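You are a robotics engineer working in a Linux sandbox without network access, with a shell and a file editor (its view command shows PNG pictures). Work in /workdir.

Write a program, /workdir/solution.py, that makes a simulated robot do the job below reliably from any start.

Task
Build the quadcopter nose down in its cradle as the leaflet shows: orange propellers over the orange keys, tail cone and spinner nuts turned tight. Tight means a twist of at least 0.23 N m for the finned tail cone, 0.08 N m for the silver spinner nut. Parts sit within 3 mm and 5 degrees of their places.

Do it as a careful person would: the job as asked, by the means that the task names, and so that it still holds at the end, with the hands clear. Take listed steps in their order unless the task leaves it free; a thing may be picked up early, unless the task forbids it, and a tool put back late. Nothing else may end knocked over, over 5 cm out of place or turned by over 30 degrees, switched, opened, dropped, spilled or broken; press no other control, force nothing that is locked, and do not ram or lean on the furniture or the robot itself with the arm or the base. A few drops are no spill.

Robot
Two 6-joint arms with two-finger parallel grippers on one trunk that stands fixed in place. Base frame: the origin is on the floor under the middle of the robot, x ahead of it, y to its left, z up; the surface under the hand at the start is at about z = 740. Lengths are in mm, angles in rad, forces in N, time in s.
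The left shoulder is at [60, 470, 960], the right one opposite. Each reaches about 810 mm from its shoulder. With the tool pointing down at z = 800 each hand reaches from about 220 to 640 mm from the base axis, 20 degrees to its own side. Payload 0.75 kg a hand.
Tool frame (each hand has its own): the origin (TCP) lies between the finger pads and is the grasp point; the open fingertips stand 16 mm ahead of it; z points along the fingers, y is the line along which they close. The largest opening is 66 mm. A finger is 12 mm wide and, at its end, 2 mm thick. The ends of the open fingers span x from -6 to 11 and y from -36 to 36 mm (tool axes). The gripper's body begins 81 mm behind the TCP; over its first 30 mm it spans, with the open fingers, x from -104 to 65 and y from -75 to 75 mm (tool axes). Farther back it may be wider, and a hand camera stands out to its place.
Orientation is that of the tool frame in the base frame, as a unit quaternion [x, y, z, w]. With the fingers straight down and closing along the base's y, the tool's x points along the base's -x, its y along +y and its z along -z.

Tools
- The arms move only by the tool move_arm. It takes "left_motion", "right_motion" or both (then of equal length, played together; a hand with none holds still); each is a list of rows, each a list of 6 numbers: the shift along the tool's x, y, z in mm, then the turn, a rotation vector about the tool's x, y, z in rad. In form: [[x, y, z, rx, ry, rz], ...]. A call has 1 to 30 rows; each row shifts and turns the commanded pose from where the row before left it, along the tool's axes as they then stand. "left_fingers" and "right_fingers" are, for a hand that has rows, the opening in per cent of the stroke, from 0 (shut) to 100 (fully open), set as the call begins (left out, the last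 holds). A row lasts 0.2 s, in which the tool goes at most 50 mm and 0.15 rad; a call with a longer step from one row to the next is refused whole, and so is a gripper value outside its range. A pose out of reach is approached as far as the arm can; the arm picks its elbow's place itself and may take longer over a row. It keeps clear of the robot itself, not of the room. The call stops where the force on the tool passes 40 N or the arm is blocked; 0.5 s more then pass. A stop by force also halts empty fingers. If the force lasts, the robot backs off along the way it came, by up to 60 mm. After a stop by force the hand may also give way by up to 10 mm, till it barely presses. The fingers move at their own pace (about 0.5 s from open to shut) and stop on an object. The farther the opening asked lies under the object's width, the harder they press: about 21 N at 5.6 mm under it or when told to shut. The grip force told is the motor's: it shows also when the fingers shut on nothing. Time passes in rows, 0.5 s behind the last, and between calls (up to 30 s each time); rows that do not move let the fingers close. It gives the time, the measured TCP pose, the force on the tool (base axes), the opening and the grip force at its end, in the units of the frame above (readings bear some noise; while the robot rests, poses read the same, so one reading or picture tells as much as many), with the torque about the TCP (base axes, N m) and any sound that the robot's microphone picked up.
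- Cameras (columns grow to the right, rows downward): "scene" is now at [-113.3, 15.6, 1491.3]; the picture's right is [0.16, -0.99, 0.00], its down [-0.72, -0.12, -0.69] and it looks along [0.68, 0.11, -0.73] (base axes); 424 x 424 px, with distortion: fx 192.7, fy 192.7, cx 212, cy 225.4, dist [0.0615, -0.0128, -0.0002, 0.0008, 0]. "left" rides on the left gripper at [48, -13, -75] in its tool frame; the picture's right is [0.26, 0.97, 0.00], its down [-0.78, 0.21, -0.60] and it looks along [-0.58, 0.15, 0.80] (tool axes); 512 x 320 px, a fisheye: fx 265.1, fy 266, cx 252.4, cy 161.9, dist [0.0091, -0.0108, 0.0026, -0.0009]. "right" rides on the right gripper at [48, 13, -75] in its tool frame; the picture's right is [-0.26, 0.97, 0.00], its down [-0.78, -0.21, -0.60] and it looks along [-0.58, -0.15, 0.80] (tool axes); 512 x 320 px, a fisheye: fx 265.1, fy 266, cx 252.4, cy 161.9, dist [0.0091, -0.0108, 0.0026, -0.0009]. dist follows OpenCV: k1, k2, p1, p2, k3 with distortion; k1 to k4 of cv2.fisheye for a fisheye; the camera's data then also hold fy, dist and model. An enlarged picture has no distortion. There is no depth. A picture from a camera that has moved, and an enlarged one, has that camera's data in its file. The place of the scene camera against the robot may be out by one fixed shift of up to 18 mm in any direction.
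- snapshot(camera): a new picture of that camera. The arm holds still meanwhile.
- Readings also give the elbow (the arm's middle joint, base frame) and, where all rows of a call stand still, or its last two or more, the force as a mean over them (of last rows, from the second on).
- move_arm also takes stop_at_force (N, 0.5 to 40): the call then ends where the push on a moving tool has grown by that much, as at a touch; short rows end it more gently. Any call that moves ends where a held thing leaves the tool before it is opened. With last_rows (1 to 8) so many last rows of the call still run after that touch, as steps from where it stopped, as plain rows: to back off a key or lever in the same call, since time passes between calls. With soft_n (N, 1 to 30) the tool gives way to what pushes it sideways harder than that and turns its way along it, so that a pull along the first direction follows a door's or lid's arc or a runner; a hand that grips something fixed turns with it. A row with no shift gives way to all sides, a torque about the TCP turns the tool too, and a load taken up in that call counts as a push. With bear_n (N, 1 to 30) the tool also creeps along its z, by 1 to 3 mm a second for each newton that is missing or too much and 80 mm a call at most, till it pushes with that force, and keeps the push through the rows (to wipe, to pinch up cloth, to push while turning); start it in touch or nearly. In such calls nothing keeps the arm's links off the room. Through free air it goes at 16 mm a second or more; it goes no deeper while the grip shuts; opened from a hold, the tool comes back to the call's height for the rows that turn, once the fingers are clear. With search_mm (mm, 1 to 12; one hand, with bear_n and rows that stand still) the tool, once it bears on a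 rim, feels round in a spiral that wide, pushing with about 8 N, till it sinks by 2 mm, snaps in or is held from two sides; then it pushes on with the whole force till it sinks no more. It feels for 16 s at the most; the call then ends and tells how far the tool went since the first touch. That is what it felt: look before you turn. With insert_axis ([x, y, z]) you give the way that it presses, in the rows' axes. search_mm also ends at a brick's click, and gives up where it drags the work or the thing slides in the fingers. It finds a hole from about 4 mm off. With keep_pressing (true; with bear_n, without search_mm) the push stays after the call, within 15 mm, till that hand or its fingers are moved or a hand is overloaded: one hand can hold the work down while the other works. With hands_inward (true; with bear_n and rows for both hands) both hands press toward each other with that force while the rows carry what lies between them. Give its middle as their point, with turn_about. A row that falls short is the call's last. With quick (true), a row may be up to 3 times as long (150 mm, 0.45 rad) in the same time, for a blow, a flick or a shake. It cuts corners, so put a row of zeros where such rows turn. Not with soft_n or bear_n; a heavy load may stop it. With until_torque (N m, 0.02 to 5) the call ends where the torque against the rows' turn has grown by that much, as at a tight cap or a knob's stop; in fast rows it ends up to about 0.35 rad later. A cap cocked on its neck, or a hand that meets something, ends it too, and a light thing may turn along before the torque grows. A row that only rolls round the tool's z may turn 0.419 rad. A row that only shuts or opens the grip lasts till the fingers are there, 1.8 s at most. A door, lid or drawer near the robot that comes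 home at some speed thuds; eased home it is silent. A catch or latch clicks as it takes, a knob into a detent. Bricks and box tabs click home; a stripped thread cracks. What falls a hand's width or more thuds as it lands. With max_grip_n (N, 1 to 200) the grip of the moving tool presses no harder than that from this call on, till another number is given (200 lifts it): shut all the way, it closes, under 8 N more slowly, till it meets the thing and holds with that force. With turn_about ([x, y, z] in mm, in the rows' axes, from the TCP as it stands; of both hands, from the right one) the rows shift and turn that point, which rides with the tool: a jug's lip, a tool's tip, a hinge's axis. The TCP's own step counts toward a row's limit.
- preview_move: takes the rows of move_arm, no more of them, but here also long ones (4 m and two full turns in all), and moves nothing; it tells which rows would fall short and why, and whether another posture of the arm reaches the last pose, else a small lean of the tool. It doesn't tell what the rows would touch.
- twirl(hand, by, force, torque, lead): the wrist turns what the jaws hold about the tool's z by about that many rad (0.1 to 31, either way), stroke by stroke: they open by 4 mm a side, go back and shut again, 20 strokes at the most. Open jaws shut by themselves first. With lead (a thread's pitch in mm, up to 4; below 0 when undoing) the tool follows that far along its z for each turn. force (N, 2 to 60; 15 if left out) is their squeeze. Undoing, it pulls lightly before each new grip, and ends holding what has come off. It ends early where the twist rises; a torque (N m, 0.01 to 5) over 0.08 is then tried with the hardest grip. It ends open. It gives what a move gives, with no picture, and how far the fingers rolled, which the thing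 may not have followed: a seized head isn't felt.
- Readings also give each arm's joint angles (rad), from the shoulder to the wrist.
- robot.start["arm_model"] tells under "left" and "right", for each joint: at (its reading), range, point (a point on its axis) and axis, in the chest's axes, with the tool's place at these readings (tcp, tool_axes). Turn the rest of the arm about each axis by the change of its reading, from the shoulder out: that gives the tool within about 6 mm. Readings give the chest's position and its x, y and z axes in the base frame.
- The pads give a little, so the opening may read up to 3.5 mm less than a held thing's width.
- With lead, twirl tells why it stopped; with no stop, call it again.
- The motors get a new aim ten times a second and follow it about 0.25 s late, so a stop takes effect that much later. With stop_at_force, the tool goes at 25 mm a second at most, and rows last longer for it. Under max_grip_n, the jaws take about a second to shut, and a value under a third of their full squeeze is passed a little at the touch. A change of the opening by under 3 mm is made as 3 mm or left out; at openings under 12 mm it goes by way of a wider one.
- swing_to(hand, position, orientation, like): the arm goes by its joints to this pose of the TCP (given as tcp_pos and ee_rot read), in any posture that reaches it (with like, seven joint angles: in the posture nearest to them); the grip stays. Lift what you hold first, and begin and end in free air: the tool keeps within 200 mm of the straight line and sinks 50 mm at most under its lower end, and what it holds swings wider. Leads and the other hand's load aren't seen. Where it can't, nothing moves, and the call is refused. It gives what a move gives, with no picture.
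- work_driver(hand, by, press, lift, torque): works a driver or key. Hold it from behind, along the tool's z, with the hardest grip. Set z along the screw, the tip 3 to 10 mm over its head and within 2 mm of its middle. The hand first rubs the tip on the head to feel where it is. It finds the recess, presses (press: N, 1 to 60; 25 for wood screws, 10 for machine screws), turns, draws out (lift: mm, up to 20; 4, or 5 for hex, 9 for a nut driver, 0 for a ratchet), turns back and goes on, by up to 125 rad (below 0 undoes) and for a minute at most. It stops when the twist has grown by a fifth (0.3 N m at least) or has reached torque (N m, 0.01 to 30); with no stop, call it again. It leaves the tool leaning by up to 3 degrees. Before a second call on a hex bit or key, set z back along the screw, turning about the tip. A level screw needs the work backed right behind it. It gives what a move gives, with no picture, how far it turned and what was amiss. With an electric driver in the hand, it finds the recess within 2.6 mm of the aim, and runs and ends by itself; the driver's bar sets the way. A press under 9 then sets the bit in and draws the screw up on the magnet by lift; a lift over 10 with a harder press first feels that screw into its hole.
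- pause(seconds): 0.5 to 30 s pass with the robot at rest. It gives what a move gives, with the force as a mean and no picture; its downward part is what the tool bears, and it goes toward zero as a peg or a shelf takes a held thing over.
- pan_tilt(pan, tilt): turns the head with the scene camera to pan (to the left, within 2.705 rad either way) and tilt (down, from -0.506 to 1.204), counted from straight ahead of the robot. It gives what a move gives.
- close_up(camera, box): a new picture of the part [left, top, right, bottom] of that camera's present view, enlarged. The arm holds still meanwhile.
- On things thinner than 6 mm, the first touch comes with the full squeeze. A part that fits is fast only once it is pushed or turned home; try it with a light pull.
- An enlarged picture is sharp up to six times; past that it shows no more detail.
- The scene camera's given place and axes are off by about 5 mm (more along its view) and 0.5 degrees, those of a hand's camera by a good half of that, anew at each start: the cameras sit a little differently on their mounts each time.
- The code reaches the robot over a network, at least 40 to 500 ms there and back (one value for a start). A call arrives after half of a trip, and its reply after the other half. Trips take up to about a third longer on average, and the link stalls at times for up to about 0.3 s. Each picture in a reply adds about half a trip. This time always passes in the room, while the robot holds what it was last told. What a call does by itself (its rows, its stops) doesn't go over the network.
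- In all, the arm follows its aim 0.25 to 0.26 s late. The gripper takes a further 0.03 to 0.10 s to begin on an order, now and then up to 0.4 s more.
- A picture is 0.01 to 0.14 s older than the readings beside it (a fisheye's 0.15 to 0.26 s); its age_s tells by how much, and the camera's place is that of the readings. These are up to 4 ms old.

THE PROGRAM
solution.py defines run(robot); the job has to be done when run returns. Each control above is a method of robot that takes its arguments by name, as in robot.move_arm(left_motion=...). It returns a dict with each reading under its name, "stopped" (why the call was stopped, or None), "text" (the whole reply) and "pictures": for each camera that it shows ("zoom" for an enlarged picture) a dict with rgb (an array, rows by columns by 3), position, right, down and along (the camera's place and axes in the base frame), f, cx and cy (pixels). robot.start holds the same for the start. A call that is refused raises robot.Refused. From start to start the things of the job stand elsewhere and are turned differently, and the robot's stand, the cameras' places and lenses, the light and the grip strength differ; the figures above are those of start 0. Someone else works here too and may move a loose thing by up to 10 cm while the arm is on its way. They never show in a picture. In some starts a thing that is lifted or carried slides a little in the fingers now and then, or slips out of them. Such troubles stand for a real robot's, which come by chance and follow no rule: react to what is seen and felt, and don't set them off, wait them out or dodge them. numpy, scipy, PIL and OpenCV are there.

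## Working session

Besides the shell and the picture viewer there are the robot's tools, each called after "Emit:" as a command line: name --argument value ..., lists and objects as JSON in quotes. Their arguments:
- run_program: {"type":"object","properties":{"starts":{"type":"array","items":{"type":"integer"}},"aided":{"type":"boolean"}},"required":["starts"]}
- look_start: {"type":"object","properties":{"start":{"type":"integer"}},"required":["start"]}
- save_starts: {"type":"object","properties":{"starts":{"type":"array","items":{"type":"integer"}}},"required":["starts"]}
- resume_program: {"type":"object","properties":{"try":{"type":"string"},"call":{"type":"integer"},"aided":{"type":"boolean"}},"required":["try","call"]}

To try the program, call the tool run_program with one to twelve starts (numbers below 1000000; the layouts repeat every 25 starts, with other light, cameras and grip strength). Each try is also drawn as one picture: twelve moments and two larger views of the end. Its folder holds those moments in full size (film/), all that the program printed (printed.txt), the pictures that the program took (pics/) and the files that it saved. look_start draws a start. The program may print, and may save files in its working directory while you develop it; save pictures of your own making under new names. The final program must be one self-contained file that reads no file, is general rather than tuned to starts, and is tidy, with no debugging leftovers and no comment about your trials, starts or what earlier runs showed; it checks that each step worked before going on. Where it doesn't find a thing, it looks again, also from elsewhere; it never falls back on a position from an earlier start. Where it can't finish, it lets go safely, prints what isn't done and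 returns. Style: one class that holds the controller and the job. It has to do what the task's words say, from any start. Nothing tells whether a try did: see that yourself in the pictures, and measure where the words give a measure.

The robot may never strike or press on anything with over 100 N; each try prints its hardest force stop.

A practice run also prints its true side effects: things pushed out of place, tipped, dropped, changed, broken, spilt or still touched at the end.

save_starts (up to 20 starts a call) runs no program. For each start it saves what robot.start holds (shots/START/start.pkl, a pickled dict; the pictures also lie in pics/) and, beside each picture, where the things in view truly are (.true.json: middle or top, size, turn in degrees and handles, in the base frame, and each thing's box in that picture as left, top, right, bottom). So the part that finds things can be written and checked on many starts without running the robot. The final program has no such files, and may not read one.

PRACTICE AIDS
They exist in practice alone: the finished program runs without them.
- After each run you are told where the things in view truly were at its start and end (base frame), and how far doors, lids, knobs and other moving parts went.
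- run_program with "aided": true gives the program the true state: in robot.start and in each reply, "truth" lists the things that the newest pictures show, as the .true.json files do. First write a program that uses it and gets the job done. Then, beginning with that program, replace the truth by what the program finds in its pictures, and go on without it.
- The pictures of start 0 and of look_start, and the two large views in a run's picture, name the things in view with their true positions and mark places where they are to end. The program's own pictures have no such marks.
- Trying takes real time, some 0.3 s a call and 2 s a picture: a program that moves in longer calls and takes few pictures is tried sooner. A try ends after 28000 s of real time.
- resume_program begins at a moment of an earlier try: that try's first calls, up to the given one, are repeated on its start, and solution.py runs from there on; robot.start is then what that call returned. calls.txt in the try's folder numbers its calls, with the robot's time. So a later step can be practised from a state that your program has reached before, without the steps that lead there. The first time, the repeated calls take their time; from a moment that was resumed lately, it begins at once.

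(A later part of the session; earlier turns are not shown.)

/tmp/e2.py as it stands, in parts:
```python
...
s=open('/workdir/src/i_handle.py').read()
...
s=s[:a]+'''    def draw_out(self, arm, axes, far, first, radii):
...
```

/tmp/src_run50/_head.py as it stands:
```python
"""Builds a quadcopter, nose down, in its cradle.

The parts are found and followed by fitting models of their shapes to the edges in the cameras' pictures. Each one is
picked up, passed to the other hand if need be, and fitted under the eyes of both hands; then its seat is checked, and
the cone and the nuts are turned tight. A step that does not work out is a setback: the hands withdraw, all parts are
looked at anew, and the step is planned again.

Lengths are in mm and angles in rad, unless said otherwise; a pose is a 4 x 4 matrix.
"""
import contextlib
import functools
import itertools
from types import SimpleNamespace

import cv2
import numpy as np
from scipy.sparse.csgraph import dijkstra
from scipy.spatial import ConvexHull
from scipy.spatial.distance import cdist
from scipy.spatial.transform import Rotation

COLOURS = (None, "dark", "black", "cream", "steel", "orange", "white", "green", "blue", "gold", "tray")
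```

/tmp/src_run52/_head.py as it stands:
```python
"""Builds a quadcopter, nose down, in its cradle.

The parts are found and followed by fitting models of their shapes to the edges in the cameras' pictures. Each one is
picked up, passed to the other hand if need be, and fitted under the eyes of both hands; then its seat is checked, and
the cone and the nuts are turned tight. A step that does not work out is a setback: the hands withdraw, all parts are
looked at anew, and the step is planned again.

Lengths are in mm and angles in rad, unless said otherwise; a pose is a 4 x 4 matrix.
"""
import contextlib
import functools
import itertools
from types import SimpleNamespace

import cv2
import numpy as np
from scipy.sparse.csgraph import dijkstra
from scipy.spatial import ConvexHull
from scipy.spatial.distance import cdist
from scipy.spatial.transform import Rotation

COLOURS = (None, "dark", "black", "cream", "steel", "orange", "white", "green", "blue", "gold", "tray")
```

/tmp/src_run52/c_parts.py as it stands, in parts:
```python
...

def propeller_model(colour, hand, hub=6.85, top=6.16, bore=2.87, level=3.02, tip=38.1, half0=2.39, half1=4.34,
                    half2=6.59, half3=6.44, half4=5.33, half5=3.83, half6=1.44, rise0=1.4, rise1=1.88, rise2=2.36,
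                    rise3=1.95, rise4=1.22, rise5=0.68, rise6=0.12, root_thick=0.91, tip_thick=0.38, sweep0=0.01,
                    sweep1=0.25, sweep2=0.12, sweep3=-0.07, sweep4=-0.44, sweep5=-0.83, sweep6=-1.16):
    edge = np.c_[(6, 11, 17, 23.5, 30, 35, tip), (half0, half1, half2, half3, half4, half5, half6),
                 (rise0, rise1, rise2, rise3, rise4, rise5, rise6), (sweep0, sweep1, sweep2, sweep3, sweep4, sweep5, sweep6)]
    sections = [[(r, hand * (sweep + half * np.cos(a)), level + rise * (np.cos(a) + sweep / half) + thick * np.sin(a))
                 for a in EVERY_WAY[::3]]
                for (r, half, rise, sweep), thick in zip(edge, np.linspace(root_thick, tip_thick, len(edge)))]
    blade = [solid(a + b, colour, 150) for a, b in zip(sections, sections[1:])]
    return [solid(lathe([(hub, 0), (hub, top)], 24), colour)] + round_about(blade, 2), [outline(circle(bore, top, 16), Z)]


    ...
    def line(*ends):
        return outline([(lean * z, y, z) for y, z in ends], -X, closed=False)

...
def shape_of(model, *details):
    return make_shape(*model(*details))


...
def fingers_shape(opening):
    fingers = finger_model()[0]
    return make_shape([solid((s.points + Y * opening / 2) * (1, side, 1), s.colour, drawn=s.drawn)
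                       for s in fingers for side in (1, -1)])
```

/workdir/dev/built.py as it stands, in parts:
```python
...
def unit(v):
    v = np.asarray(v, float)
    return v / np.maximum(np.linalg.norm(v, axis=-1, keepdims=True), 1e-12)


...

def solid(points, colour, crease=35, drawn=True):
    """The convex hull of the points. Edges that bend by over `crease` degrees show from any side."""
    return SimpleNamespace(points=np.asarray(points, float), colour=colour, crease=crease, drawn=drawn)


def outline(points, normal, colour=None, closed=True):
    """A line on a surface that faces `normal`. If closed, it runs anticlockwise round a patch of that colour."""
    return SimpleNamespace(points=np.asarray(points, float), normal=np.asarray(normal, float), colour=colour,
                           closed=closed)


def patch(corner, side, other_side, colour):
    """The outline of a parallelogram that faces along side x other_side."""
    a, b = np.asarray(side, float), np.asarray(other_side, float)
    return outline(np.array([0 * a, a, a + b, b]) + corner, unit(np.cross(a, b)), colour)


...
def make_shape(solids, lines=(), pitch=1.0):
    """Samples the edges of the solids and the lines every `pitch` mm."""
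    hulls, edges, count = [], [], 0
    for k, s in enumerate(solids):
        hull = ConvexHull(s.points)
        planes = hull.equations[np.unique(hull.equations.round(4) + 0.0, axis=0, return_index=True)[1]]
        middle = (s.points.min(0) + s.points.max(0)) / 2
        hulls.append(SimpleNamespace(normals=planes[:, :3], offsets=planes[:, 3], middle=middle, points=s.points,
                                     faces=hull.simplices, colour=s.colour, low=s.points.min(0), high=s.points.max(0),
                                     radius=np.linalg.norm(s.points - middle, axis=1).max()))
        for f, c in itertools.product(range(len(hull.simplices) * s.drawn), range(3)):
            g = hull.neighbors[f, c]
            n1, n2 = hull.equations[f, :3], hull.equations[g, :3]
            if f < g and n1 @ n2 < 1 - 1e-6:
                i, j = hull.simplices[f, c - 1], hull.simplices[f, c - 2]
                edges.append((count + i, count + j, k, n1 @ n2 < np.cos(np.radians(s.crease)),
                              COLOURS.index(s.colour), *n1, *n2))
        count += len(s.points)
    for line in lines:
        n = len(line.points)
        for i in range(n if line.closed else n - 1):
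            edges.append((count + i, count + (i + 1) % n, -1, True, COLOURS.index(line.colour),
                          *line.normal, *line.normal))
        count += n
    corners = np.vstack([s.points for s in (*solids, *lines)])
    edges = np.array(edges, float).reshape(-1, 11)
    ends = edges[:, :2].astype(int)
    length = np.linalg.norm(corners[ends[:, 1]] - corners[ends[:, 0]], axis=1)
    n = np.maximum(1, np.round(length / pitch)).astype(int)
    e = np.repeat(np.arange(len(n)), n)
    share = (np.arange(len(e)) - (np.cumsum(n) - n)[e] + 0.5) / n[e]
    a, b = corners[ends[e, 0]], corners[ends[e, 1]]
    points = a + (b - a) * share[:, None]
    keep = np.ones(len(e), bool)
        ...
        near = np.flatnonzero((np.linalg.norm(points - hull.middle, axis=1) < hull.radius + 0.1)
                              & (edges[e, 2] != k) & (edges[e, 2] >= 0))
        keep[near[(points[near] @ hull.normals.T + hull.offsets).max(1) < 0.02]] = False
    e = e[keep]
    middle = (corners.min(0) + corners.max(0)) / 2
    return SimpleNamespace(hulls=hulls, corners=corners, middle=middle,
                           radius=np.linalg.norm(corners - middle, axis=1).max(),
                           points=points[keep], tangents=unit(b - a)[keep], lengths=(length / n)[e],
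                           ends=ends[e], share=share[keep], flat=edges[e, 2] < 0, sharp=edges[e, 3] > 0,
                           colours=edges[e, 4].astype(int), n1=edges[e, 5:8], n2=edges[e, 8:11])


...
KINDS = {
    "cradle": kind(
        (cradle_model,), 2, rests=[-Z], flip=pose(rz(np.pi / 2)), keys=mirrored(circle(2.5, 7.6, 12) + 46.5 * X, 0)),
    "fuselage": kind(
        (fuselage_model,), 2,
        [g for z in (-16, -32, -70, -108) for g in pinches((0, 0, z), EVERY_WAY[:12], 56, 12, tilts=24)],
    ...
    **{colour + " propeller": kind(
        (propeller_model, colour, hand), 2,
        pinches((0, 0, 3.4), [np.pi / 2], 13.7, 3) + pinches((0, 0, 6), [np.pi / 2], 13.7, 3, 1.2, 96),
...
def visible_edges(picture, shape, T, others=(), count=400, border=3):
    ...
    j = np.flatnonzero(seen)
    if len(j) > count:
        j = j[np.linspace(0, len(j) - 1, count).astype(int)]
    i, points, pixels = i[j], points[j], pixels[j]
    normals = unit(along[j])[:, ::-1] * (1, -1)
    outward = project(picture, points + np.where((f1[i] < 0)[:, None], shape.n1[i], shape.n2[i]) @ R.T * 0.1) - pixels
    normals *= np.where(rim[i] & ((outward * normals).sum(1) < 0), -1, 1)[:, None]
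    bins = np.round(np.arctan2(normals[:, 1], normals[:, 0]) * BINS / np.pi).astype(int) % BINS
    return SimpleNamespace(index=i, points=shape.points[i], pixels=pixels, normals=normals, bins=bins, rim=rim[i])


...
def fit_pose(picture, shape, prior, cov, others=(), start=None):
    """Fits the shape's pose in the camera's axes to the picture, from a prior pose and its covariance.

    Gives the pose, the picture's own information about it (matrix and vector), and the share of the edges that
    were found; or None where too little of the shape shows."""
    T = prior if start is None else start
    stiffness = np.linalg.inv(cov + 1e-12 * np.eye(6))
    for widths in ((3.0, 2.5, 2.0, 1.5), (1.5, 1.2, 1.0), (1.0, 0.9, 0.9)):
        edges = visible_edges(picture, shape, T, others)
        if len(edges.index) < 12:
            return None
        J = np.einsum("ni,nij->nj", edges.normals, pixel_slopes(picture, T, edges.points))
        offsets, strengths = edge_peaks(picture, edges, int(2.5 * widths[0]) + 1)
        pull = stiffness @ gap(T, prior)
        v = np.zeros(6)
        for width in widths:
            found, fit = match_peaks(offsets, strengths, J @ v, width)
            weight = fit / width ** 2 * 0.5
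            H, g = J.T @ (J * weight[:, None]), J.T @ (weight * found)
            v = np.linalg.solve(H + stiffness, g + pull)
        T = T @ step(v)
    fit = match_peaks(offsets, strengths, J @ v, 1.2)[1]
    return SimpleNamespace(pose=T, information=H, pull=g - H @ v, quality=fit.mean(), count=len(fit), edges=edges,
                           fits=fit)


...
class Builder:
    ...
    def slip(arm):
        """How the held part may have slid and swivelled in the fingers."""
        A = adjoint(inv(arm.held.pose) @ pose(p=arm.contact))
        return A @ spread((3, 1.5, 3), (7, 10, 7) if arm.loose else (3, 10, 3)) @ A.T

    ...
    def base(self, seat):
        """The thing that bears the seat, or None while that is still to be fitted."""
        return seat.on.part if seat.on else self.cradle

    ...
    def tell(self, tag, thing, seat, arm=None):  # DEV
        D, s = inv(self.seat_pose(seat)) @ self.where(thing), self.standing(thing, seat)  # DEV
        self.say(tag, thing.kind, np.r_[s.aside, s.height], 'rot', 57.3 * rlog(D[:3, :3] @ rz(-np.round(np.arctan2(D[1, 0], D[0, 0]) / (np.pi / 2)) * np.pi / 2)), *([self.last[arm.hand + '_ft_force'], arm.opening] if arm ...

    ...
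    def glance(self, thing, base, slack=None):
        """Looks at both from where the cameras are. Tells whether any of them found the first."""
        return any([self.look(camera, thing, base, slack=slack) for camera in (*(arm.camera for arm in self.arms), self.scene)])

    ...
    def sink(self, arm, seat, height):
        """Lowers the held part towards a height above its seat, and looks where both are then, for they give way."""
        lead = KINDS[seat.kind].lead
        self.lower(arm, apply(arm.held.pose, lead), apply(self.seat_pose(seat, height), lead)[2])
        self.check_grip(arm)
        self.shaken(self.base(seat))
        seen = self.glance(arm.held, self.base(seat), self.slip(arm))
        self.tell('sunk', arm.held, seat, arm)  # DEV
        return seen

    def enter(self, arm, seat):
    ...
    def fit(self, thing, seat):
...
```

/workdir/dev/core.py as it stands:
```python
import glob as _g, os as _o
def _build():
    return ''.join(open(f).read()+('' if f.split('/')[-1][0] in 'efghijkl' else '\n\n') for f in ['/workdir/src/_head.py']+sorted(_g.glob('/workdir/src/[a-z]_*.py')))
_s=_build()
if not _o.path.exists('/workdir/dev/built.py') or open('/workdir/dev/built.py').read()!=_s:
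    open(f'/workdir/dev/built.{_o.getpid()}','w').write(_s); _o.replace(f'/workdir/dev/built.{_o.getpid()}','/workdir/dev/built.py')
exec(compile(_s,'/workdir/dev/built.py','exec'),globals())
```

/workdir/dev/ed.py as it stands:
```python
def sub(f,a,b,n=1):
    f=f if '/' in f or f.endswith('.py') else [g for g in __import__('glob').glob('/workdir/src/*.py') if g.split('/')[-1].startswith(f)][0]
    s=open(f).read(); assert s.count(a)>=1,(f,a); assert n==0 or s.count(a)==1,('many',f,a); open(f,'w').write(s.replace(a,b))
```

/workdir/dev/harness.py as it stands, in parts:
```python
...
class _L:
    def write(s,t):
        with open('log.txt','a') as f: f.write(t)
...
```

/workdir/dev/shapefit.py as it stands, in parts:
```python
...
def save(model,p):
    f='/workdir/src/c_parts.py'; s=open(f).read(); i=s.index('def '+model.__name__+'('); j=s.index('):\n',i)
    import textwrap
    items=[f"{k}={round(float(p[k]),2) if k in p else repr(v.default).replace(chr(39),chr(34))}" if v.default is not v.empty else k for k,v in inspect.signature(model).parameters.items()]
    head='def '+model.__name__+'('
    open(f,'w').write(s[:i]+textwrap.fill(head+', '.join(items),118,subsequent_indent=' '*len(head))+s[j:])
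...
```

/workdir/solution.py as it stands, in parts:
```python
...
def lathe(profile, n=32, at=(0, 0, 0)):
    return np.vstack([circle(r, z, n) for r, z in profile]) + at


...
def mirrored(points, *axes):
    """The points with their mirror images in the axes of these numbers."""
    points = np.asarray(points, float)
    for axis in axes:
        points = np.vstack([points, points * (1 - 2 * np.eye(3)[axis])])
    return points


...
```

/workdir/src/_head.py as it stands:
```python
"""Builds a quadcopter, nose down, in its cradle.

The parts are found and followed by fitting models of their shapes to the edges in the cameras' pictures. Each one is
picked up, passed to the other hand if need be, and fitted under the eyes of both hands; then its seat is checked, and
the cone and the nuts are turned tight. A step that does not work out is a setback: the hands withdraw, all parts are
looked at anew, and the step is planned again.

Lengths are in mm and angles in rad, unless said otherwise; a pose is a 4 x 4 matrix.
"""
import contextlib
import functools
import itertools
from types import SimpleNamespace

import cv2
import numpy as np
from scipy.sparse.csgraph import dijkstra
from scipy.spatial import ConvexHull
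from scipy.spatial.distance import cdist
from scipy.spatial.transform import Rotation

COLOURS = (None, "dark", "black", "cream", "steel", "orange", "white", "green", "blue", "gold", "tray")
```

```bash
cd /workdir/dev; export OPENBLAS_NUM_THREADS=1; rm -rf /tmp/src_pre_tidy; cp -r ../src /tmp/src_pre_tidy; cat > /tmp/sig.py <<'E'
import sys; sys.path.insert(0,'/workdir/dev')
from core import *
import hashlib
S=[shape_of(*k.model) for k in KINDS.values()]+[fingers_shape(20),shape_of(palm_model,1),shape_of(palm_model,-1),shape_of(stand_model),shape_of(link_model,290,38)]
print(hashlib.md5(b''.join(np.ascontiguousarray(getattr(s,f)).tobytes() for s in S for f in ('corners','points','tangents','lengths','sharp','n1','n2'))+b''.join(h.normals.tobytes() for s in S for h in s.hulls)).hexdigest())
E
python3 /tmp/sig.py; grep -n "\.flat\b" ../src/*.py; cat > /tmp/e.py <<'E'
from ed import sub
import re
p='/workdir/src/c_parts.py'; t=open(p).read()
t=re.sub(r', ("(?:dark|black|cream|steel|orange|white|green|blue|gold|tray)"|None|s\.colour|colour)(?=[,)])','',t)
t=t.replace('def propeller_model(colour, hand,','def propeller_model(hand,')
open(p,'w').write(t)
sub('c_z','(propeller_model, colour, hand), 2,','(propeller_model, hand), 2,')
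sub('/workdir/src/_head.py','''
COLOURS = (None, "dark", "black", "cream", "steel", "orange", "white", "green", "blue", "gold", "tray")
''','')
sub('b_','def solid(points, colour, crease','def solid(points, crease')
sub('b_','points=np.asarray(points, float), colour=colour, crease','points=np.asarray(points, float), crease')
sub('b_','''def outline(points, normal, colour=None, closed=True):
    """A line on a surface that faces `normal`. If closed, it runs anticlockwise round a patch of that colour."""
    return SimpleNamespace(points=np.asarray(points, float), normal=np.asarray(normal, float), colour=colour,
                           closed=closed)
''','''def outline(points, normal, closed=True):
    """A line on a surface that faces `normal`."""
    return SimpleNamespace(points=np.asarray(points, float), normal=np.asarray(normal, float), closed=closed)
''')
sub('b_','def patch(corner, side, other_side, colour):','def patch(corner, side, other_side):')
sub('b_','unit(np.cross(a, b)), colour)','unit(np.cross(a, b)))')
sub('b_','faces=hull.simplices, colour=s.colour, low','faces=hull.simplices, low')
sub('b_','''np.cos(np.radians(s.crease)),
                              COLOURS.index(s.colour), *n1, *n2))''','''np.cos(np.radians(s.crease)), *n1, *n2))''')
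sub('b_','''-1, True, COLOURS.index(line.colour),
                          *line.normal, *line.normal))''','''-1, True, *line.normal, *line.normal))''')
sub('b_','reshape(-1, 11)','reshape(-1, 10)')
sub('b_','''                           ends=ends[e], share=share[keep], flat=edges[e, 2] < 0, sharp=edges[e, 3] > 0,
                           colours=edges[e, 4].astype(int), n1=edges[e, 5:8], n2=edges[e, 8:11])''','''                           sharp=edges[e, 3] > 0, n1=edges[e, 4:7], n2=edges[e, 7:])''')
sub('d_',', bins=bins, rim=rim[i])',', bins=bins)')
sub('d_','''    return SimpleNamespace(pose=T, information=H, pull=g - H @ v, quality=fit.mean(), count=len(fit), edges=edges,
                           fits=fit)
''','''    return SimpleNamespace(pose=T, information=H, pull=g - H @ v, quality=fit.mean(), count=len(fit), edges=edges, fits=fit)  # DEV
    return SimpleNamespace(pose=T, information=H, pull=g - H @ v, quality=fit.mean(), count=len(fit))
''')
sub('j_','''        seen = self.glance(arm.held, self.base(seat), self.slip(arm))
        self.tell('sunk', arm.held, seat, arm)  # DEV
        return seen
''','''        seen = self.glance(arm.held, self.base(seat), self.slip(arm))  # DEV
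        self.tell('sunk', arm.held, seat, arm)  # DEV
        return seen  # DEV
        return self.glance(arm.held, self.base(seat), self.slip(arm))
''')
E
PYTHONPATH=. python3 /tmp/e.py; python3 /tmp/sig.py; diff /tmp/src_pre_tidy/c_parts.py ../src/c_parts.py | grep '^>' | cut -c1-140 | head -70; grep -n "\.edges\b\|\.fits\b\|\.rim\b" ../src/*.py | grep -v DEV
```

```text
3567ddfd7d6b861580a46173fca26868
../src/d_vision.py:75:        strengths, turns, ridge = 127 * strength.flat[i], turns.flat[i], np.zeros(strength.shape, np.uint8)
../src/d_vision.py:77:            ridge.flat[i] = strengths * np.clip(1.6 - 1.3 * np.abs(wrap(turns - k, BINS)), 0, 1)
3567ddfd7d6b861580a46173fca26868
>     ring = [solid(np.vstack([turned(section, a), turned(section, b)])) for a, b in zip(angles, angles[1:])]
>     posts = [solid(lathe([(post, thick), (post, bottom)], 16, (post_x, s * post_y, 0))) for s in (1, -1)]
>     solids = [solid(box(plate, plate, (0, thick))), solid(lathe([(pad, thick), (pad, pad_top)]))]
>     marks = [outline([(mark_in, -mark, thick), (mark_out, 0, thick), (mark_in, mark, thick)], Z)]
>     screws = [outline(circle(screw, thick + 0.3, 16) + (screw_at, screw_at, 0), Z)]
>     lines = [patch((wall, -slot, slot_foot), 2 * slot * Y, -slot_foot * Z),
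>              outline([(x, y, 0) for x, y in tee] + [(x, -y, 0) for x, y in tee[::-1]], Z, closed=False),
>                    (window_top - window_foot) * Z)]
>     return ([solid(lathe(profile, 48))] + round_about([solid(np.vstack([collar, collar - 9 * Z]))], 4)
>             + round_about([solid(mirrored(fin, 1))], 2),
>     return [solid(tee), solid(stem), solid(mirrored(blade, 1), 60), solid(lathe(pod), 45),
>             solid(lathe([(can, can_foot), (can, can_top)])),
>             solid(lathe([(boss, can_top), (boss, boss_top)], 16)),
>             solid(lathe([(shaft, boss_top), (shaft, shaft_top - 0.6), (shaft - 0.6, shaft_top)], 16), 50)], []
>     sides = [patch((side, -print_side, print_foot), 2 * print_side * Y, (print_top - print_foot) * Z)]
>     return ([solid(body, 60)],
>             [patch((-label, -label, top), 2 * label * X, 2 * label * Y)] + round_about(sides, 4))
>     bolts = [solid(lathe([(bolt, disc_top), (bolt, bolt_top)], 12, (bolt_at, bolt_at, 0)))]
>     return ([solid(box(plug, plug, (0, disc_foot))),
>              solid(lathe([(disc, disc_foot), (disc, disc_top)], 48)),
>              solid(box(board, board, (low_board, low_board + 1.2))),
>              solid(box(board - 2, board - 2, (low_board, board_foot)), drawn=False),
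>              solid(box(board, board, (board_foot, board_top)))] + round_about(bolts, 4),
>             [outline(circle(chip, board_top + 1.0, 4), Z)])
>     return ([solid(lathe([(r0, 0), (r1, 12), (r2, 26), (r3, 42), (r4, top)], 48))]
>             + round_about([solid(mirrored(blade, 1))], 4), [])
> def propeller_model(hand, hub=6.85, top=6.16, bore=2.87, level=3.02, tip=38.1, half0=2.39, half1=4.34,
>     blade = [solid(a + b, 150) for a, b in zip(sections, sections[1:])]
>     return [solid(lathe([(hub, 0), (hub, top)], 24))] + round_about(blade, 2), [outline(circle(bore, top, 16), Z)]
>     return [solid(lathe([(grip, 0), (grip, grip_top)])),
>             solid(lathe([(r1, grip_top), (r2, 11.5), (r3, 14.7), (r4, 17), (0.6, top)]), 50)], []
>     return [solid(box(*TRAY[:2], (0, TRAY[2])))], []
>     return [solid(lathe([(4.5, -12), (4.5, 0)], 12)), solid(lathe([(2.5, 0), (2.5, 6)], 12))], []
>     return [solid(box(145, 85, (0, top)))] + [solid(part + X * pitch * k) for part in bay
>     return ([solid(box(length, width, (0, top)))],
>             [patch((-length, label, label_foot), -2 * label * Y, (label_top - label_foot) * Z)])
>     return [solid(lathe([(r, a), (r, b)])) for r, a, b in
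>     return ([solid(board), solid(box((6, 190), half, (0, 6)), drawn=False)],
>     return [solid(np.vstack([box((-1.8, 8), (0, 2.1), (16, 16)), box((-18, 22), (5.1, 21), (-36, -36)), waist])),
>             solid(np.vstack([waist, box((-24, 28), (9, 30), (-78, -78))]), drawn=False)], []
>     return [solid(block, drawn=False) for block in blocks], []
>     return [solid(block, drawn=False)
>     return [solid(lathe([(radius, -radius), (radius, length)], 8), drawn=False)], []
>     return make_shape([solid((s.points + Y * opening / 2) * (1, side, 1), drawn=s.drawn)
```

```bash
cd /workdir/dev; export OPENBLAS_NUM_THREADS=1; cat > /tmp/e.py <<'E'
from ed import sub
sub('c_p','solid(mirrored(blade, 1), 60), solid(lathe(pod), 45)','solid(mirrored(blade, 1), crease=60), solid(lathe(pod), crease=45)')
sub('c_p','shaft_top)], 16), 50)]','shaft_top)], 16), crease=50)]')
sub('c_p','solid(body, 60)','solid(body, crease=60)')
sub('c_p','solid(a + b, 150)','solid(a + b, crease=150)')
sub('c_p','(0.6, top)]), 50)]','(0.6, top)]), crease=50)]')
E
PYTHONPATH=. python3 /tmp/e.py; python3 /tmp/sig.py; timeout 400 python3 mock.py 3 2>&1 | tail -4; cd ..; python3 dev/build.py /workdir/solution.py; sed -n 8,26p solution.py; cp solution.py /tmp/final_A.py; rm -rf /tmp/src_A; cp -r src /tmp/src_A
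```

```text
3567ddfd7d6b861580a46173fca26868
[2422s cpu78 c747] feel [0.15 0.15 0.15 0.15] idle [0.05 0.05 0.05 0.05]
[2448s cpu78 c753] gauge True nut [0. 0. 0.] rot [-0. -0. -0.]
The quadcopter is built.
END 3 2459.4000000000015 78.381533934
unused defs ['__init__']
unused names ['_']
unused attrs []
missing self. set()
undefined {'Builder', 'error'}
2800 lines; longest 130 False
Lengths are in mm and angles in rad, unless said otherwise; a pose is a 4 x 4 matrix.
"""
import contextlib
import functools
import itertools
from types import SimpleNamespace

import cv2
import numpy as np
from scipy.sparse.csgraph import dijkstra
from scipy.spatial import ConvexHull
from scipy.spatial.distance import cdist
from scipy.spatial.transform import Rotation


# ---------------------------------------------------------------- poses

X, Y, Z = np.eye(3)
```

Emit:
run_program --starts '[221,213,202,203,204,205,207,208,209,212]'

```text
start 221: the program ran to its end; ended at 3810 s after 2256 calls; force stops 0; side effects: none; picture: runs/058_start221/film.png
truly, at the start (base frame, mm): keyed fuselage middle [616.0, -189.0, 832.0], turned -89.0 degrees; green slim pack middle [401.0, -197.0, 776.0], turned -35.0 degrees; round controller middle [576.0, -85.0, 753.0], turned 68.0 degrees; motor wing middle [456.0, 401.0, 757.0], turned -93.0 degrees; orange propeller middle [486.0, -191.0, 761.0], turned -69.0 degrees; motor wing middle [644.0, 187.0, 775.0], turned -102.0 degrees; white propeller middle [487.0, -298.0, 761.0], turned -69.0 degrees; motor wing middle [614.0, 453.0, 778.0], turned -133.0 degrees; orange propeller middle [536.0, -190.0, 761.0], turned -69.0 degrees; motor wing middle [505.0, 195.0, 775.0], turned 123.0 degrees; white propeller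 middle [537.0, -297.0, 761.0], turned -69.0 degrees; finned tail cone middle [681.0, -350.0, 779.0], turned -124.0 degrees; silver spinner nut middle [365.0, -419.0, 749.0], turned 48.0 degrees; silver spinner nut middle [478.0, -429.0, 749.0], turned 135.0 degrees; silver spinner nut middle [423.0, -97.0, 749.0], turned -41.0 degrees; silver spinner nut middle [435.0, -13.0, 749.0], turned 52.0 degrees
truly, at the end (base frame, mm): keyed fuselage middle [540.0, 50.0, 838.0], turned -90.0 degrees; green slim pack middle [541.0, 50.0, 884.0], turned -1.0 degrees; motor wing middle [471.0, 50.0, 914.0], turned 180.0 degrees; orange propeller middle [540.0, -55.0, 944.0], turned -168.0 degrees; motor wing middle [540.0, -20.0, 914.0], turned -90.0 degrees; white propeller middle [645.0, 49.0, 944.0], turned 115.0 degrees; motor wing middle [541.0, 119.0, 914.0], turned 90.0 degrees; orange propeller middle [541.0, 155.0, 944.0], turned 125.0 degrees; motor wing middle [610.0, 49.0, 914.0], turned 0.0 degrees; white propeller middle [435.0, 51.0, 944.0], turned -106.0 degrees; finned tail cone middle [540.0, 50.0, 959.0], turned -116.0 degrees; silver spinner nut middle [541.0, 156.0, 957.0], turned 86.0 degrees; silver spinner nut middle [646.0, 49.0, 957.0], turned 172.0 degrees; silver spinner nut middle [540.0, -56.0, 957.0], turned -102.0 degrees; silver spinner nut middle [435.0, 51.0, 957.0], turned 63.0 degrees
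Setback: the left arm does not reach.
The quadcopter is built.

start 213: the program ran to its end; ended at 4039 s after 2118 calls; force stops 0; side effects: none; picture: runs/058_start213/film.png
truly, at the start (base frame, mm): keyed fuselage middle [610.0, -175.0, 832.0], turned -90.0 degrees; green slim pack middle [612.0, -352.0, 776.0], turned 105.0 degrees; round controller middle [467.0, -72.0, 753.0], turned -67.0 degrees; motor wing middle [409.0, 372.0, 759.0], turned -15.0 degrees; orange propeller middle [480.0, -175.0, 761.0], turned -70.0 degrees; motor wing middle [363.0, 93.0, 775.0], turned 99.0 degrees; white propeller middle [480.0, -282.0, 761.0], turned -70.0 degrees; motor wing middle [625.0, 366.0, 766.0], turned -171.0 degrees; orange propeller middle [530.0, -175.0, 761.0], turned -70.0 degrees; motor wing middle [446.0, 201.0, 775.0], turned -178.0 degrees; white propeller middle [530.0, -282.0, 761.0], turned -70.0 degrees; finned tail cone middle [635.0, -20.0, 775.0], turned 26.0 degrees; silver spinner nut middle [449.0, -432.0, 749.0], turned -37.0 degrees; silver spinner nut middle [319.0, -331.0, 749.0], turned 86.0 degrees; silver spinner nut middle [312.0, -156.0, 749.0], turned -173.0 degrees; wing holder middle [542.0, 384.0, 755.0], turned -105.0 degrees
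truly, at the end (base frame, mm): keyed fuselage middle [540.0, 50.0, 838.0], turned -91.0 degrees; round controller middle [540.0, 49.0, 929.0], turned -91.0 degrees; motor wing middle [541.0, 119.0, 914.0], turned 89.0 degrees; orange propeller middle [539.0, -56.0, 944.0], turned -148.0 degrees; motor wing middle [539.0, -20.0, 914.0], turned -91.0 degrees; white propeller middle [435.0, 51.0, 944.0], turned 63.0 degrees; motor wing middle [471.0, 51.0, 914.0], turned 179.0 degrees; orange propeller middle [541.0, 155.0, 944.0], turned 155.0 degrees; motor wing middle [610.0, 49.0, 914.0], turned -1.0 degrees; white propeller middle [646.0, 49.0, 944.0], turned 104.0 degrees; finned tail cone middle [540.0, 50.0, 959.0], turned -61.0 degrees; silver spinner nut middle [539.0, -56.0, 957.0], turned -60.0 degrees; silver spinner nut middle [646.0, 48.0, 957.0], turned 139.0 degrees; silver spinner nut middle [434.0, 51.0, 957.0], turned 25.0 degrees; silver spinner nut middle [541.0, 156.0, 957.0], turned -129.0 degrees
Setback: the wing is not where it was.
The quadcopter is built.

start 202: the program ran to its end; ended at 2805 s after 1656 calls; force stops 0; side effects: none; picture: runs/058_start202/film.png
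truly, at the start (base frame, mm): keyed fuselage middle [503.0, -144.0, 832.0], turned -92.0 degrees; green slim pack middle [592.0, -51.0, 770.0], turned -77.0 degrees; round controller middle [322.0, 39.0, 753.0], turned 162.0 degrees; motor wing middle [545.0, 264.0, 775.0], turned 8.0 degrees; orange propeller middle [373.0, -140.0, 761.0], turned -72.0 degrees; motor wing middle [353.0, 147.0, 775.0], turned 113.0 degrees; white propeller middle [369.0, -247.0, 761.0], turned -72.0 degrees; motor wing middle [537.0, 399.0, 757.0], turned -8.0 degrees; orange propeller middle [423.0, -141.0, 761.0], turned -72.0 degrees; motor wing middle [597.0, 181.0, 775.0], turned -24.0 degrees; white propeller middle [419.0, -248.0, 761.0], turned -72.0 degrees; finned tail cone middle [567.0, -276.0, 778.0], turned -124.0 degrees; silver spinner nut middle [472.0, -67.0, 749.0], turned -95.0 degrees; silver spinner nut middle [328.0, -311.0, 755.0], turned -101.0 degrees; silver spinner nut middle [525.0, -7.0, 749.0], turned -121.0 degrees; craft parts holder middle [400.0, -215.0, 752.0], turned -92.0 degrees
truly, at the end (base frame, mm): keyed fuselage middle [490.0, 100.0, 838.0], turned 89.0 degrees; round controller middle [490.0, 99.0, 929.0], turned 179.0 degrees; motor wing middle [491.0, 169.0, 915.0], turned 89.0 degrees; orange propeller middle [491.0, 205.0, 944.0], turned -16.0 degrees; motor wing middle [560.0, 99.0, 915.0], turned -1.0 degrees; white propeller middle [596.0, 98.0, 945.0], turned -37.0 degrees; motor wing middle [421.0, 100.0, 914.0], turned 179.0 degrees; orange propeller middle [488.0, -6.0, 944.0], turned -137.0 degrees; motor wing middle [489.0, 30.0, 914.0], turned -91.0 degrees; white propeller middle [385.0, 100.0, 944.0], turned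 57.0 degrees; finned tail cone middle [490.0, 100.0, 959.0], turned -120.0 degrees; silver spinner nut middle [489.0, -6.0, 957.0], turned -30.0 degrees; silver spinner nut middle [491.0, 205.0, 957.0], turned -56.0 degrees; silver spinner nut middle [596.0, 98.0, 957.0], turned -39.0 degrees; silver spinner nut middle [384.0, 100.0, 956.0], turned -78.0 degrees; wing holder middle [410.0, 406.0, 755.0], turned -81.0 degrees
The quadcopter is built.

start 203: the program ran to its end; ended at 3034 s after 1710 calls; force stops 0; side effects: none; picture: runs/058_start203/film.png
truly, at the start (base frame, mm): keyed fuselage middle [566.0, -198.0, 832.0], turned -90.0 degrees; green slim pack middle [487.0, -476.0, 770.0], turned 175.0 degrees; round controller middle [312.0, -363.0, 757.0], turned 75.0 degrees; motor wing middle [356.0, 328.0, 777.0], turned -174.0 degrees; orange propeller middle [436.0, -199.0, 761.0], turned -70.0 degrees; motor wing middle [335.0, 9.0, 775.0], turned -95.0 degrees; white propeller middle [437.0, -306.0, 761.0], turned -70.0 degrees; motor wing middle [546.0, 124.0, 775.0], turned 79.0 degrees; orange propeller middle [486.0, -199.0, 761.0], turned -70.0 degrees; motor wing middle [403.0, 152.0, 775.0], turned 15.0 degrees; white propeller middle [487.0, -306.0, 761.0], turned -70.0 degrees; finned tail cone middle [628.0, -324.0, 779.0], turned -118.0 degrees; silver spinner nut middle [417.0, 90.0, 749.0], turned 42.0 degrees; silver spinner nut middle [346.0, -113.0, 749.0], turned 166.0 degrees; silver spinner nut middle [516.0, -367.0, 755.0], turned 8.0 degrees; silver spinner nut middle [335.0, -160.0, 755.0], turned 101.0 degrees
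truly, at the end (base frame, mm): keyed fuselage middle [490.0, 0.0, 838.0], turned -91.0 degrees; round controller middle [489.0, 1.0, 929.0], turned 0.0 degrees; motor wing middle [420.0, 1.0, 914.0], turned 179.0 degrees; orange propeller middle [487.0, -104.0, 945.0], turned -136.0 degrees; motor wing middle [559.0, 0.0, 915.0], turned -1.0 degrees; white propeller middle [383.0, 2.0, 943.0], turned -133.0 degrees; motor wing middle [490.0, 70.0, 914.0], turned 89.0 degrees; orange propeller middle [490.0, 106.0, 943.0], turned -149.0 degrees; motor wing middle [488.0, -69.0, 915.0], turned -91.0 degrees; white propeller middle [594.0, -1.0, 945.0], turned -103.0 degrees; finned tail cone middle [489.0, 1.0, 959.0], turned -166.0 degrees; silver spinner nut middle [490.0, 107.0, 956.0], turned 89.0 degrees; silver spinner nut middle [487.0, -105.0, 958.0], turned 148.0 degrees; silver spinner nut middle [383.0, 2.0, 956.0], turned 43.0 degrees; silver spinner nut middle [594.0, -1.0, 958.0], turned -131.0 degrees; wing holder middle [479.0, 332.0, 755.0], turned -87.0 degrees
Setback: the fingers missed the nut.
The quadcopter is built.

start 204: the program ran to its end; ended at 2856 s after 1817 calls; force stops 0; side effects: none; picture: runs/058_start204/film.png
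truly, at the start (base frame, mm): keyed fuselage middle [491.0, -246.0, 832.0], turned -89.0 degrees; green slim pack middle [671.0, -351.0, 770.0], turned 57.0 degrees; round controller middle [335.0, -457.0, 756.0], turned -87.0 degrees; motor wing middle [348.0, 126.0, 775.0], turned -14.0 degrees; orange propeller middle [361.0, -248.0, 761.0], turned -69.0 degrees; motor wing middle [295.0, 300.0, 775.0], turned 87.0 degrees; white propeller middle [363.0, -355.0, 761.0], turned -69.0 degrees; motor wing middle [473.0, 72.0, 778.0], turned 105.0 degrees; orange propeller middle [411.0, -247.0, 761.0], turned -69.0 degrees; motor wing middle [584.0, 242.0, 754.0], turned -93.0 degrees; white propeller middle [413.0, -354.0, 761.0], turned -69.0 degrees; finned tail cone middle [488.0, -371.0, 781.0], turned -44.0 degrees; silver spinner nut middle [608.0, -156.0, 749.0], turned 19.0 degrees; silver spinner nut middle [321.0, 5.0, 749.0], turned 16.0 degrees; silver spinner nut middle [389.0, -29.0, 749.0], turned 111.0 degrees; silver spinner nut middle [267.0, -187.0, 747.0], turned -7.0 degrees
truly, at the end (base frame, mm): keyed fuselage middle [490.0, 0.0, 838.0], turned -91.0 degrees; green slim pack middle [491.0, 0.0, 884.0], turned 179.0 degrees; round controller middle [491.0, -1.0, 929.0], turned 179.0 degrees; motor wing middle [560.0, -1.0, 914.0], turned -1.0 degrees; orange propeller middle [491.0, 105.0, 944.0], turned -142.0 degrees; motor wing middle [421.0, 1.0, 914.0], turned 179.0 degrees; white propeller middle [596.0, -1.0, 944.0], turned -137.0 degrees; motor wing middle [491.0, 69.0, 914.0], turned 89.0 degrees; orange propeller middle [490.0, -105.0, 944.0], turned -133.0 degrees; motor wing middle [490.0, -70.0, 914.0], turned -91.0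 degrees; white propeller middle [385.0, 1.0, 944.0], turned -104.0 degrees; finned tail cone middle [490.0, 0.0, 959.0], turned -165.0 degrees; silver spinner nut middle [384.0, 1.0, 957.0], turned 3.0 degrees; silver spinner nut middle [489.0, -106.0, 957.0], turned -3.0 degrees; silver spinner nut middle [491.0, 106.0, 957.0], turned 53.0 degrees; silver spinner nut middle [596.0, -1.0, 957.0], turned 41.0 degrees
Setback: the fingers missed the nut.
Setback: the right arm does not reach.
Setback: the right arm does not reach.
Setback: the nut is not where it was.
The quadcopter is built.

start 205: the program ran to its end; ended at 2733 s after 1898 calls; force stops 0; side effects: none; picture: runs/058_start205/film.png
truly, at the start (base frame, mm): keyed fuselage middle [501.0, -278.0, 832.0], turned -92.0 degrees; green slim pack middle [312.0, -136.0, 770.0], turned -167.0 degrees; round controller middle [253.0, -405.0, 759.0], turned 15.0 degrees; motor wing middle [612.0, 212.0, 775.0], turned -73.0 degrees; orange propeller middle [371.0, -273.0, 761.0], turned -72.0 degrees; motor wing middle [267.0, 218.0, 757.0], turned -96.0 degrees; white propeller middle [367.0, -380.0, 761.0], turned -72.0 degrees; motor wing middle [424.0, 70.0, 775.0], turned -129.0 degrees; orange propeller middle [421.0, -275.0, 761.0], turned -72.0 degrees; motor wing middle [459.0, 297.0, 756.0], turned -39.0 degrees; white propeller middle [417.0, -382.0, 761.0], turned -72.0 degrees; finned tail cone middle [523.0, -475.0, 779.0], turned -171.0 degrees; silver spinner nut middle [587.0, -141.0, 749.0], turned -173.0 degrees; silver spinner nut middle [289.0, -564.0, 749.0], turned -100.0 degrees; silver spinner nut middle [574.0, -223.0, 749.0], turned 114.0 degrees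; silver spinner nut middle [435.0, -499.0, 749.0], turned 177.0 degrees
truly, at the end (base frame, mm): keyed fuselage middle [440.0, -50.0, 838.0], turned 90.0 degrees; green slim pack middle [441.0, -51.0, 885.0], turned 180.0 degrees; round controller middle [442.0, -51.0, 929.0], turned 180.0 degrees; motor wing middle [442.0, 19.0, 915.0], turned 90.0 degrees; orange propeller middle [442.0, 54.0, 945.0], turned -136.0 degrees; motor wing middle [372.0, -50.0, 915.0], turned 180.0 degrees; white propeller middle [547.0, -52.0, 943.0], turned 44.0 degrees; motor wing middle [511.0, -51.0, 914.0], turned 0.0 degrees; orange propeller middle [441.0, -157.0, 943.0], turned -136.0 degrees; motor wing middle [441.0, -120.0, 914.0], turned -90.0 degrees; white propeller middle [336.0, -50.0, 946.0], turned 44.0 degrees; finned tail cone middle [442.0, -51.0, 959.0], turned -136.0 degrees; silver spinner nut middle [441.0, -157.0, 956.0], turned -174.0 degrees; silver spinner nut middle [443.0, 55.0, 958.0], turned -176.0 degrees; silver spinner nut middle [336.0, -51.0, 958.0], turned 173.0 degrees; silver spinner nut middle [547.0, -52.0, 956.0], turned 150.0 degrees
Setback: the right arm does not reach.
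The quadcopter is built.

start 207: the program ran to its end; ended at 2569 s after 1626 calls; force stops 0; side effects: none; picture: runs/058_start207/film.png
truly, at the start (base frame, mm): keyed fuselage middle [510.0, -288.0, 832.0], turned -89.0 degrees; green slim pack middle [365.0, -508.0, 773.0], turned 50.0 degrees; round controller middle [392.0, -197.0, 753.0], turned -162.0 degrees; motor wing middle [442.0, 243.0, 758.0], turned -17.0 degrees; orange propeller middle [380.0, -291.0, 761.0], turned -69.0 degrees; motor wing middle [535.0, 174.0, 777.0], turned -86.0 degrees; white propeller middle [382.0, -398.0, 761.0], turned -69.0 degrees; motor wing middle [431.0, 77.0, 775.0], turned -149.0 degrees; orange propeller middle [430.0, -290.0, 761.0], turned -69.0 degrees; motor wing middle [293.0, 18.0, 775.0], turned -140.0 degrees; white propeller middle [432.0, -397.0, 761.0], turned -69.0 degrees; finned tail cone middle [541.0, -124.0, 775.0], turned 163.0 degrees; silver spinner nut middle [274.0, -315.0, 755.0], turned -108.0 degrees; silver spinner nut middle [295.0, -385.0, 755.0], turned -150.0 degrees; silver spinner nut middle [261.0, -131.0, 749.0], turned 110.0 degrees; silver spinner nut middle [443.0, -547.0, 749.0], turned 51.0 degrees
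truly, at the end (base frame, mm): keyed fuselage middle [440.0, -50.0, 838.0], turned -91.0 degrees; round controller middle [442.0, -51.0, 929.0], turned 89.0 degrees; motor wing middle [441.0, -120.0, 914.0], turned -91.0 degrees; orange propeller middle [441.0, -156.0, 944.0], turned -139.0 degrees; motor wing middle [372.0, -50.0, 916.0], turned 179.0 degrees; white propeller middle [337.0, -50.0, 947.0], turned 52.0 degrees; motor wing middle [511.0, -52.0, 913.0], turned -1.0 degrees; orange propeller middle [443.0, 55.0, 945.0], turned -102.0 degrees; motor wing middle [442.0, 19.0, 915.0], turned 89.0 degrees; white propeller middle [548.0, -52.0, 942.0], turned -165.0 degrees; finned tail cone middle [443.0, -51.0, 959.0], turned -30.0 degrees; silver spinner nut middle [444.0, 55.0, 957.0], turned 155.0 degrees; silver spinner nut middle [548.0, -52.0, 955.0], turned 98.0 degrees; silver spinner nut middle [337.0, -50.0, 959.0], turned 83.0 degrees; silver spinner nut middle [442.0, -157.0, 956.0], turned 91.0 degrees; craft parts holder middle [412.0, -365.0, 752.0], turned -89.0 degrees
The quadcopter is built.

start 208: the program ran to its end; ended at 2779 s after 1740 calls; force stops 0; side effects: none; picture: runs/058_start208/film.png
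truly, at the start (base frame, mm): keyed fuselage middle [501.0, -79.0, 832.0], turned -84.0 degrees; green slim pack middle [634.0, 53.0, 770.0], turned -6.0 degrees; round controller middle [416.0, -433.0, 753.0], turned -176.0 degrees; motor wing middle [368.0, 331.0, 777.0], turned -50.0 degrees; orange propeller middle [372.0, -93.0, 761.0], turned -64.0 degrees; motor wing middle [610.0, 267.0, 775.0], turned 54.0 degrees; white propeller middle [384.0, -199.0, 761.0], turned -64.0 degrees; motor wing middle [486.0, 421.0, 787.0], turned -95.0 degrees; orange propeller middle [422.0, -87.0, 761.0], turned -64.0 degrees; motor wing middle [706.0, 424.0, 775.0], turned 140.0 degrees; white propeller middle [433.0, -194.0, 761.0], turned -64.0 degrees; finned tail cone middle [549.0, -198.0, 781.0], turned -144.0 degrees; silver spinner nut middle [586.0, -408.0, 749.0], turned 22.0 degrees; silver spinner nut middle [384.0, 52.0, 749.0], turned -153.0 degrees; silver spinner nut middle [284.0, -65.0, 755.0], turned 10.0 degrees; silver spinner nut middle [334.0, -175.0, 755.0], turned 155.0 degrees
truly, at the end (base frame, mm): keyed fuselage middle [490.0, 100.0, 838.0], turned -91.0 degrees; green slim pack middle [489.0, 100.0, 885.0], turned 179.0 degrees; round controller middle [489.0, 100.0, 929.0], turned -180.0 degrees; motor wing middle [559.0, 98.0, 915.0], turned -1.0 degrees; orange propeller middle [488.0, -6.0, 943.0], turned -23.0 degrees; motor wing middle [490.0, 169.0, 915.0], turned 89.0 degrees; white propeller middle [594.0, 98.0, 945.0], turned -76.0 degrees; motor wing middle [488.0, 30.0, 914.0], turned -91.0 degrees; orange propeller middle [491.0, 205.0, 945.0], turned -33.0 degrees; motor wing middle [420.0, 100.0, 914.0], turned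 179.0 degrees; white propeller middle [384.0, 100.0, 943.0], turned 61.0 degrees; finned tail cone middle [489.0, 99.0, 959.0], turned 104.0 degrees; silver spinner nut middle [487.0, -7.0, 956.0], turned 45.0 degrees; silver spinner nut middle [383.0, 101.0, 956.0], turned -121.0 degrees; silver spinner nut middle [490.0, 205.0, 958.0], turned 71.0 degrees; silver spinner nut middle [595.0, 97.0, 958.0], turned -140.0 degrees
The quadcopter is built.

start 209: the program ran to its end; ended at 3057 s after 1933 calls; force stops 0; side effects: none; picture: runs/058_start209/film.png
truly, at the start (base frame, mm): keyed fuselage middle [557.0, -102.0, 832.0], turned -88.0 degrees; green slim pack middle [357.0, -250.0, 776.0], turned 161.0 degrees; round controller middle [549.0, -191.0, 759.0], turned 83.0 degrees; motor wing middle [405.0, 266.0, 775.0], turned 76.0 degrees; orange propeller middle [427.0, -106.0, 761.0], turned -68.0 degrees; motor wing middle [592.0, 293.0, 775.0], turned -170.0 degrees; white propeller middle [430.0, -213.0, 761.0], turned -68.0 degrees; motor wing middle [650.0, 377.0, 752.0], turned -55.0 degrees; orange propeller middle [477.0, -104.0, 761.0], turned -68.0 degrees; motor wing middle [376.0, 357.0, 754.0], turned -109.0 degrees; white propeller middle [480.0, -211.0, 761.0], turned -68.0 degrees; finned tail cone middle [575.0, -312.0, 779.0], turned 19.0 degrees; silver spinner nut middle [288.0, 61.0, 749.0], turned -107.0 degrees; silver spinner nut middle [646.0, 110.0, 749.0], turned -97.0 degrees; silver spinner nut middle [469.0, 111.0, 757.0], turned -178.0 degrees; craft parts holder middle [459.0, -180.0, 752.0], turned -88.0 degrees
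truly, at the end (base frame, mm): keyed fuselage middle [490.0, 150.0, 838.0], turned -91.0 degrees; green slim pack middle [490.0, 150.0, 885.0], turned -91.0 degrees; round controller middle [489.0, 149.0, 929.0], turned -91.0 degrees; motor wing middle [559.0, 149.0, 915.0], turned -1.0 degrees; orange propeller middle [488.0, 44.0, 944.0], turned -145.0 degrees; motor wing middle [488.0, 80.0, 914.0], turned -91.0 degrees; white propeller middle [595.0, 148.0, 945.0], turned 133.0 degrees; motor wing middle [420.0, 150.0, 914.0], turned 179.0 degrees; orange propeller middle [490.0, 255.0, 945.0], turned -30.0 degrees; motor wing middle [490.0, 219.0, 915.0], turned 89.0 degrees; white propeller middle [384.0, 150.0, 943.0], turned -115.0 degrees; finned tail cone middle [489.0, 149.0, 959.0], turned 74.0 degrees; silver spinner nut middle [490.0, 255.0, 957.0], turned -49.0 degrees; silver spinner nut middle [595.0, 148.0, 958.0], turned -88.0 degrees; silver spinner nut middle [488.0, 44.0, 956.0], turned 172.0 degrees; silver spinner nut middle [383.0, 151.0, 956.0], turned 4.0 degrees
Setback: the left arm was stopped: stopped in row 4 (left hand): the held thing left the tool; the commanded pose is now the measured one.
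The quadcopter is built.

start 212: the program ran to its end; ended at 2694 s after 1794 calls; force stops 0; side effects: none; picture: runs/058_start212/film.png
truly, at the start (base frame, mm): keyed fuselage middle [512.0, 44.0, 832.0], turned -87.0 degrees; green slim pack middle [280.0, 25.0, 776.0], turned -45.0 degrees; round controller middle [299.0, -158.0, 759.0], turned -43.0 degrees; motor wing middle [586.0, 261.0, 775.0], turned -15.0 degrees; orange propeller middle [383.0, 37.0, 761.0], turned -67.0 degrees; motor wing middle [647.0, 570.0, 775.0], turned -57.0 degrees; white propeller middle [388.0, -70.0, 761.0], turned -67.0 degrees; motor wing middle [600.0, 370.0, 775.0], turned 44.0 degrees; orange propeller middle [432.0, 39.0, 761.0], turned -67.0 degrees; motor wing middle [348.0, 290.0, 775.0], turned -88.0 degrees; white propeller middle [438.0, -67.0, 761.0], turned -67.0 degrees; finned tail cone middle [533.0, -159.0, 780.0], turned -106.0 degrees; silver spinner nut middle [388.0, 120.0, 749.0], turned -70.0 degrees; silver spinner nut middle [440.0, -274.0, 749.0], turned 57.0 degrees; silver spinner nut middle [613.0, -59.0, 749.0], turned 19.0 degrees; silver spinner nut middle [415.0, -142.0, 755.0], turned -175.0 degrees
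truly, at the end (base frame, mm): keyed fuselage middle [490.0, 200.0, 838.0], turned -91.0 degrees; green slim pack middle [489.0, 199.0, 885.0], turned -1.0 degrees; round controller middle [489.0, 199.0, 929.0], turned -1.0 degrees; motor wing middle [559.0, 198.0, 915.0], turned -1.0 degrees; orange propeller middle [487.0, 94.0, 943.0], turned -46.0 degrees; motor wing middle [420.0, 200.0, 914.0], turned 179.0 degrees; white propeller middle [594.0, 197.0, 945.0], turned -46.0 degrees; motor wing middle [491.0, 269.0, 915.0], turned 89.0 degrees; orange propeller middle [491.0, 305.0, 945.0], turned -17.0 degrees; motor wing middle [488.0, 130.0, 914.0], turned -91.0 degrees; white propeller middle [384.0, 200.0, 944.0], turned -35.0 degrees; finned tail cone middle [489.0, 199.0, 959.0], turned 179.0 degrees; silver spinner nut middle [487.0, 93.0, 956.0], turned -145.0 degrees; silver spinner nut middle [595.0, 197.0, 958.0], turned 122.0 degrees; silver spinner nut middle [491.0, 305.0, 958.0], turned 128.0 degrees; silver spinner nut middle [383.0, 201.0, 956.0], turned 142.0 degrees
Setback: no nut is found.
The quadcopter is built.
```

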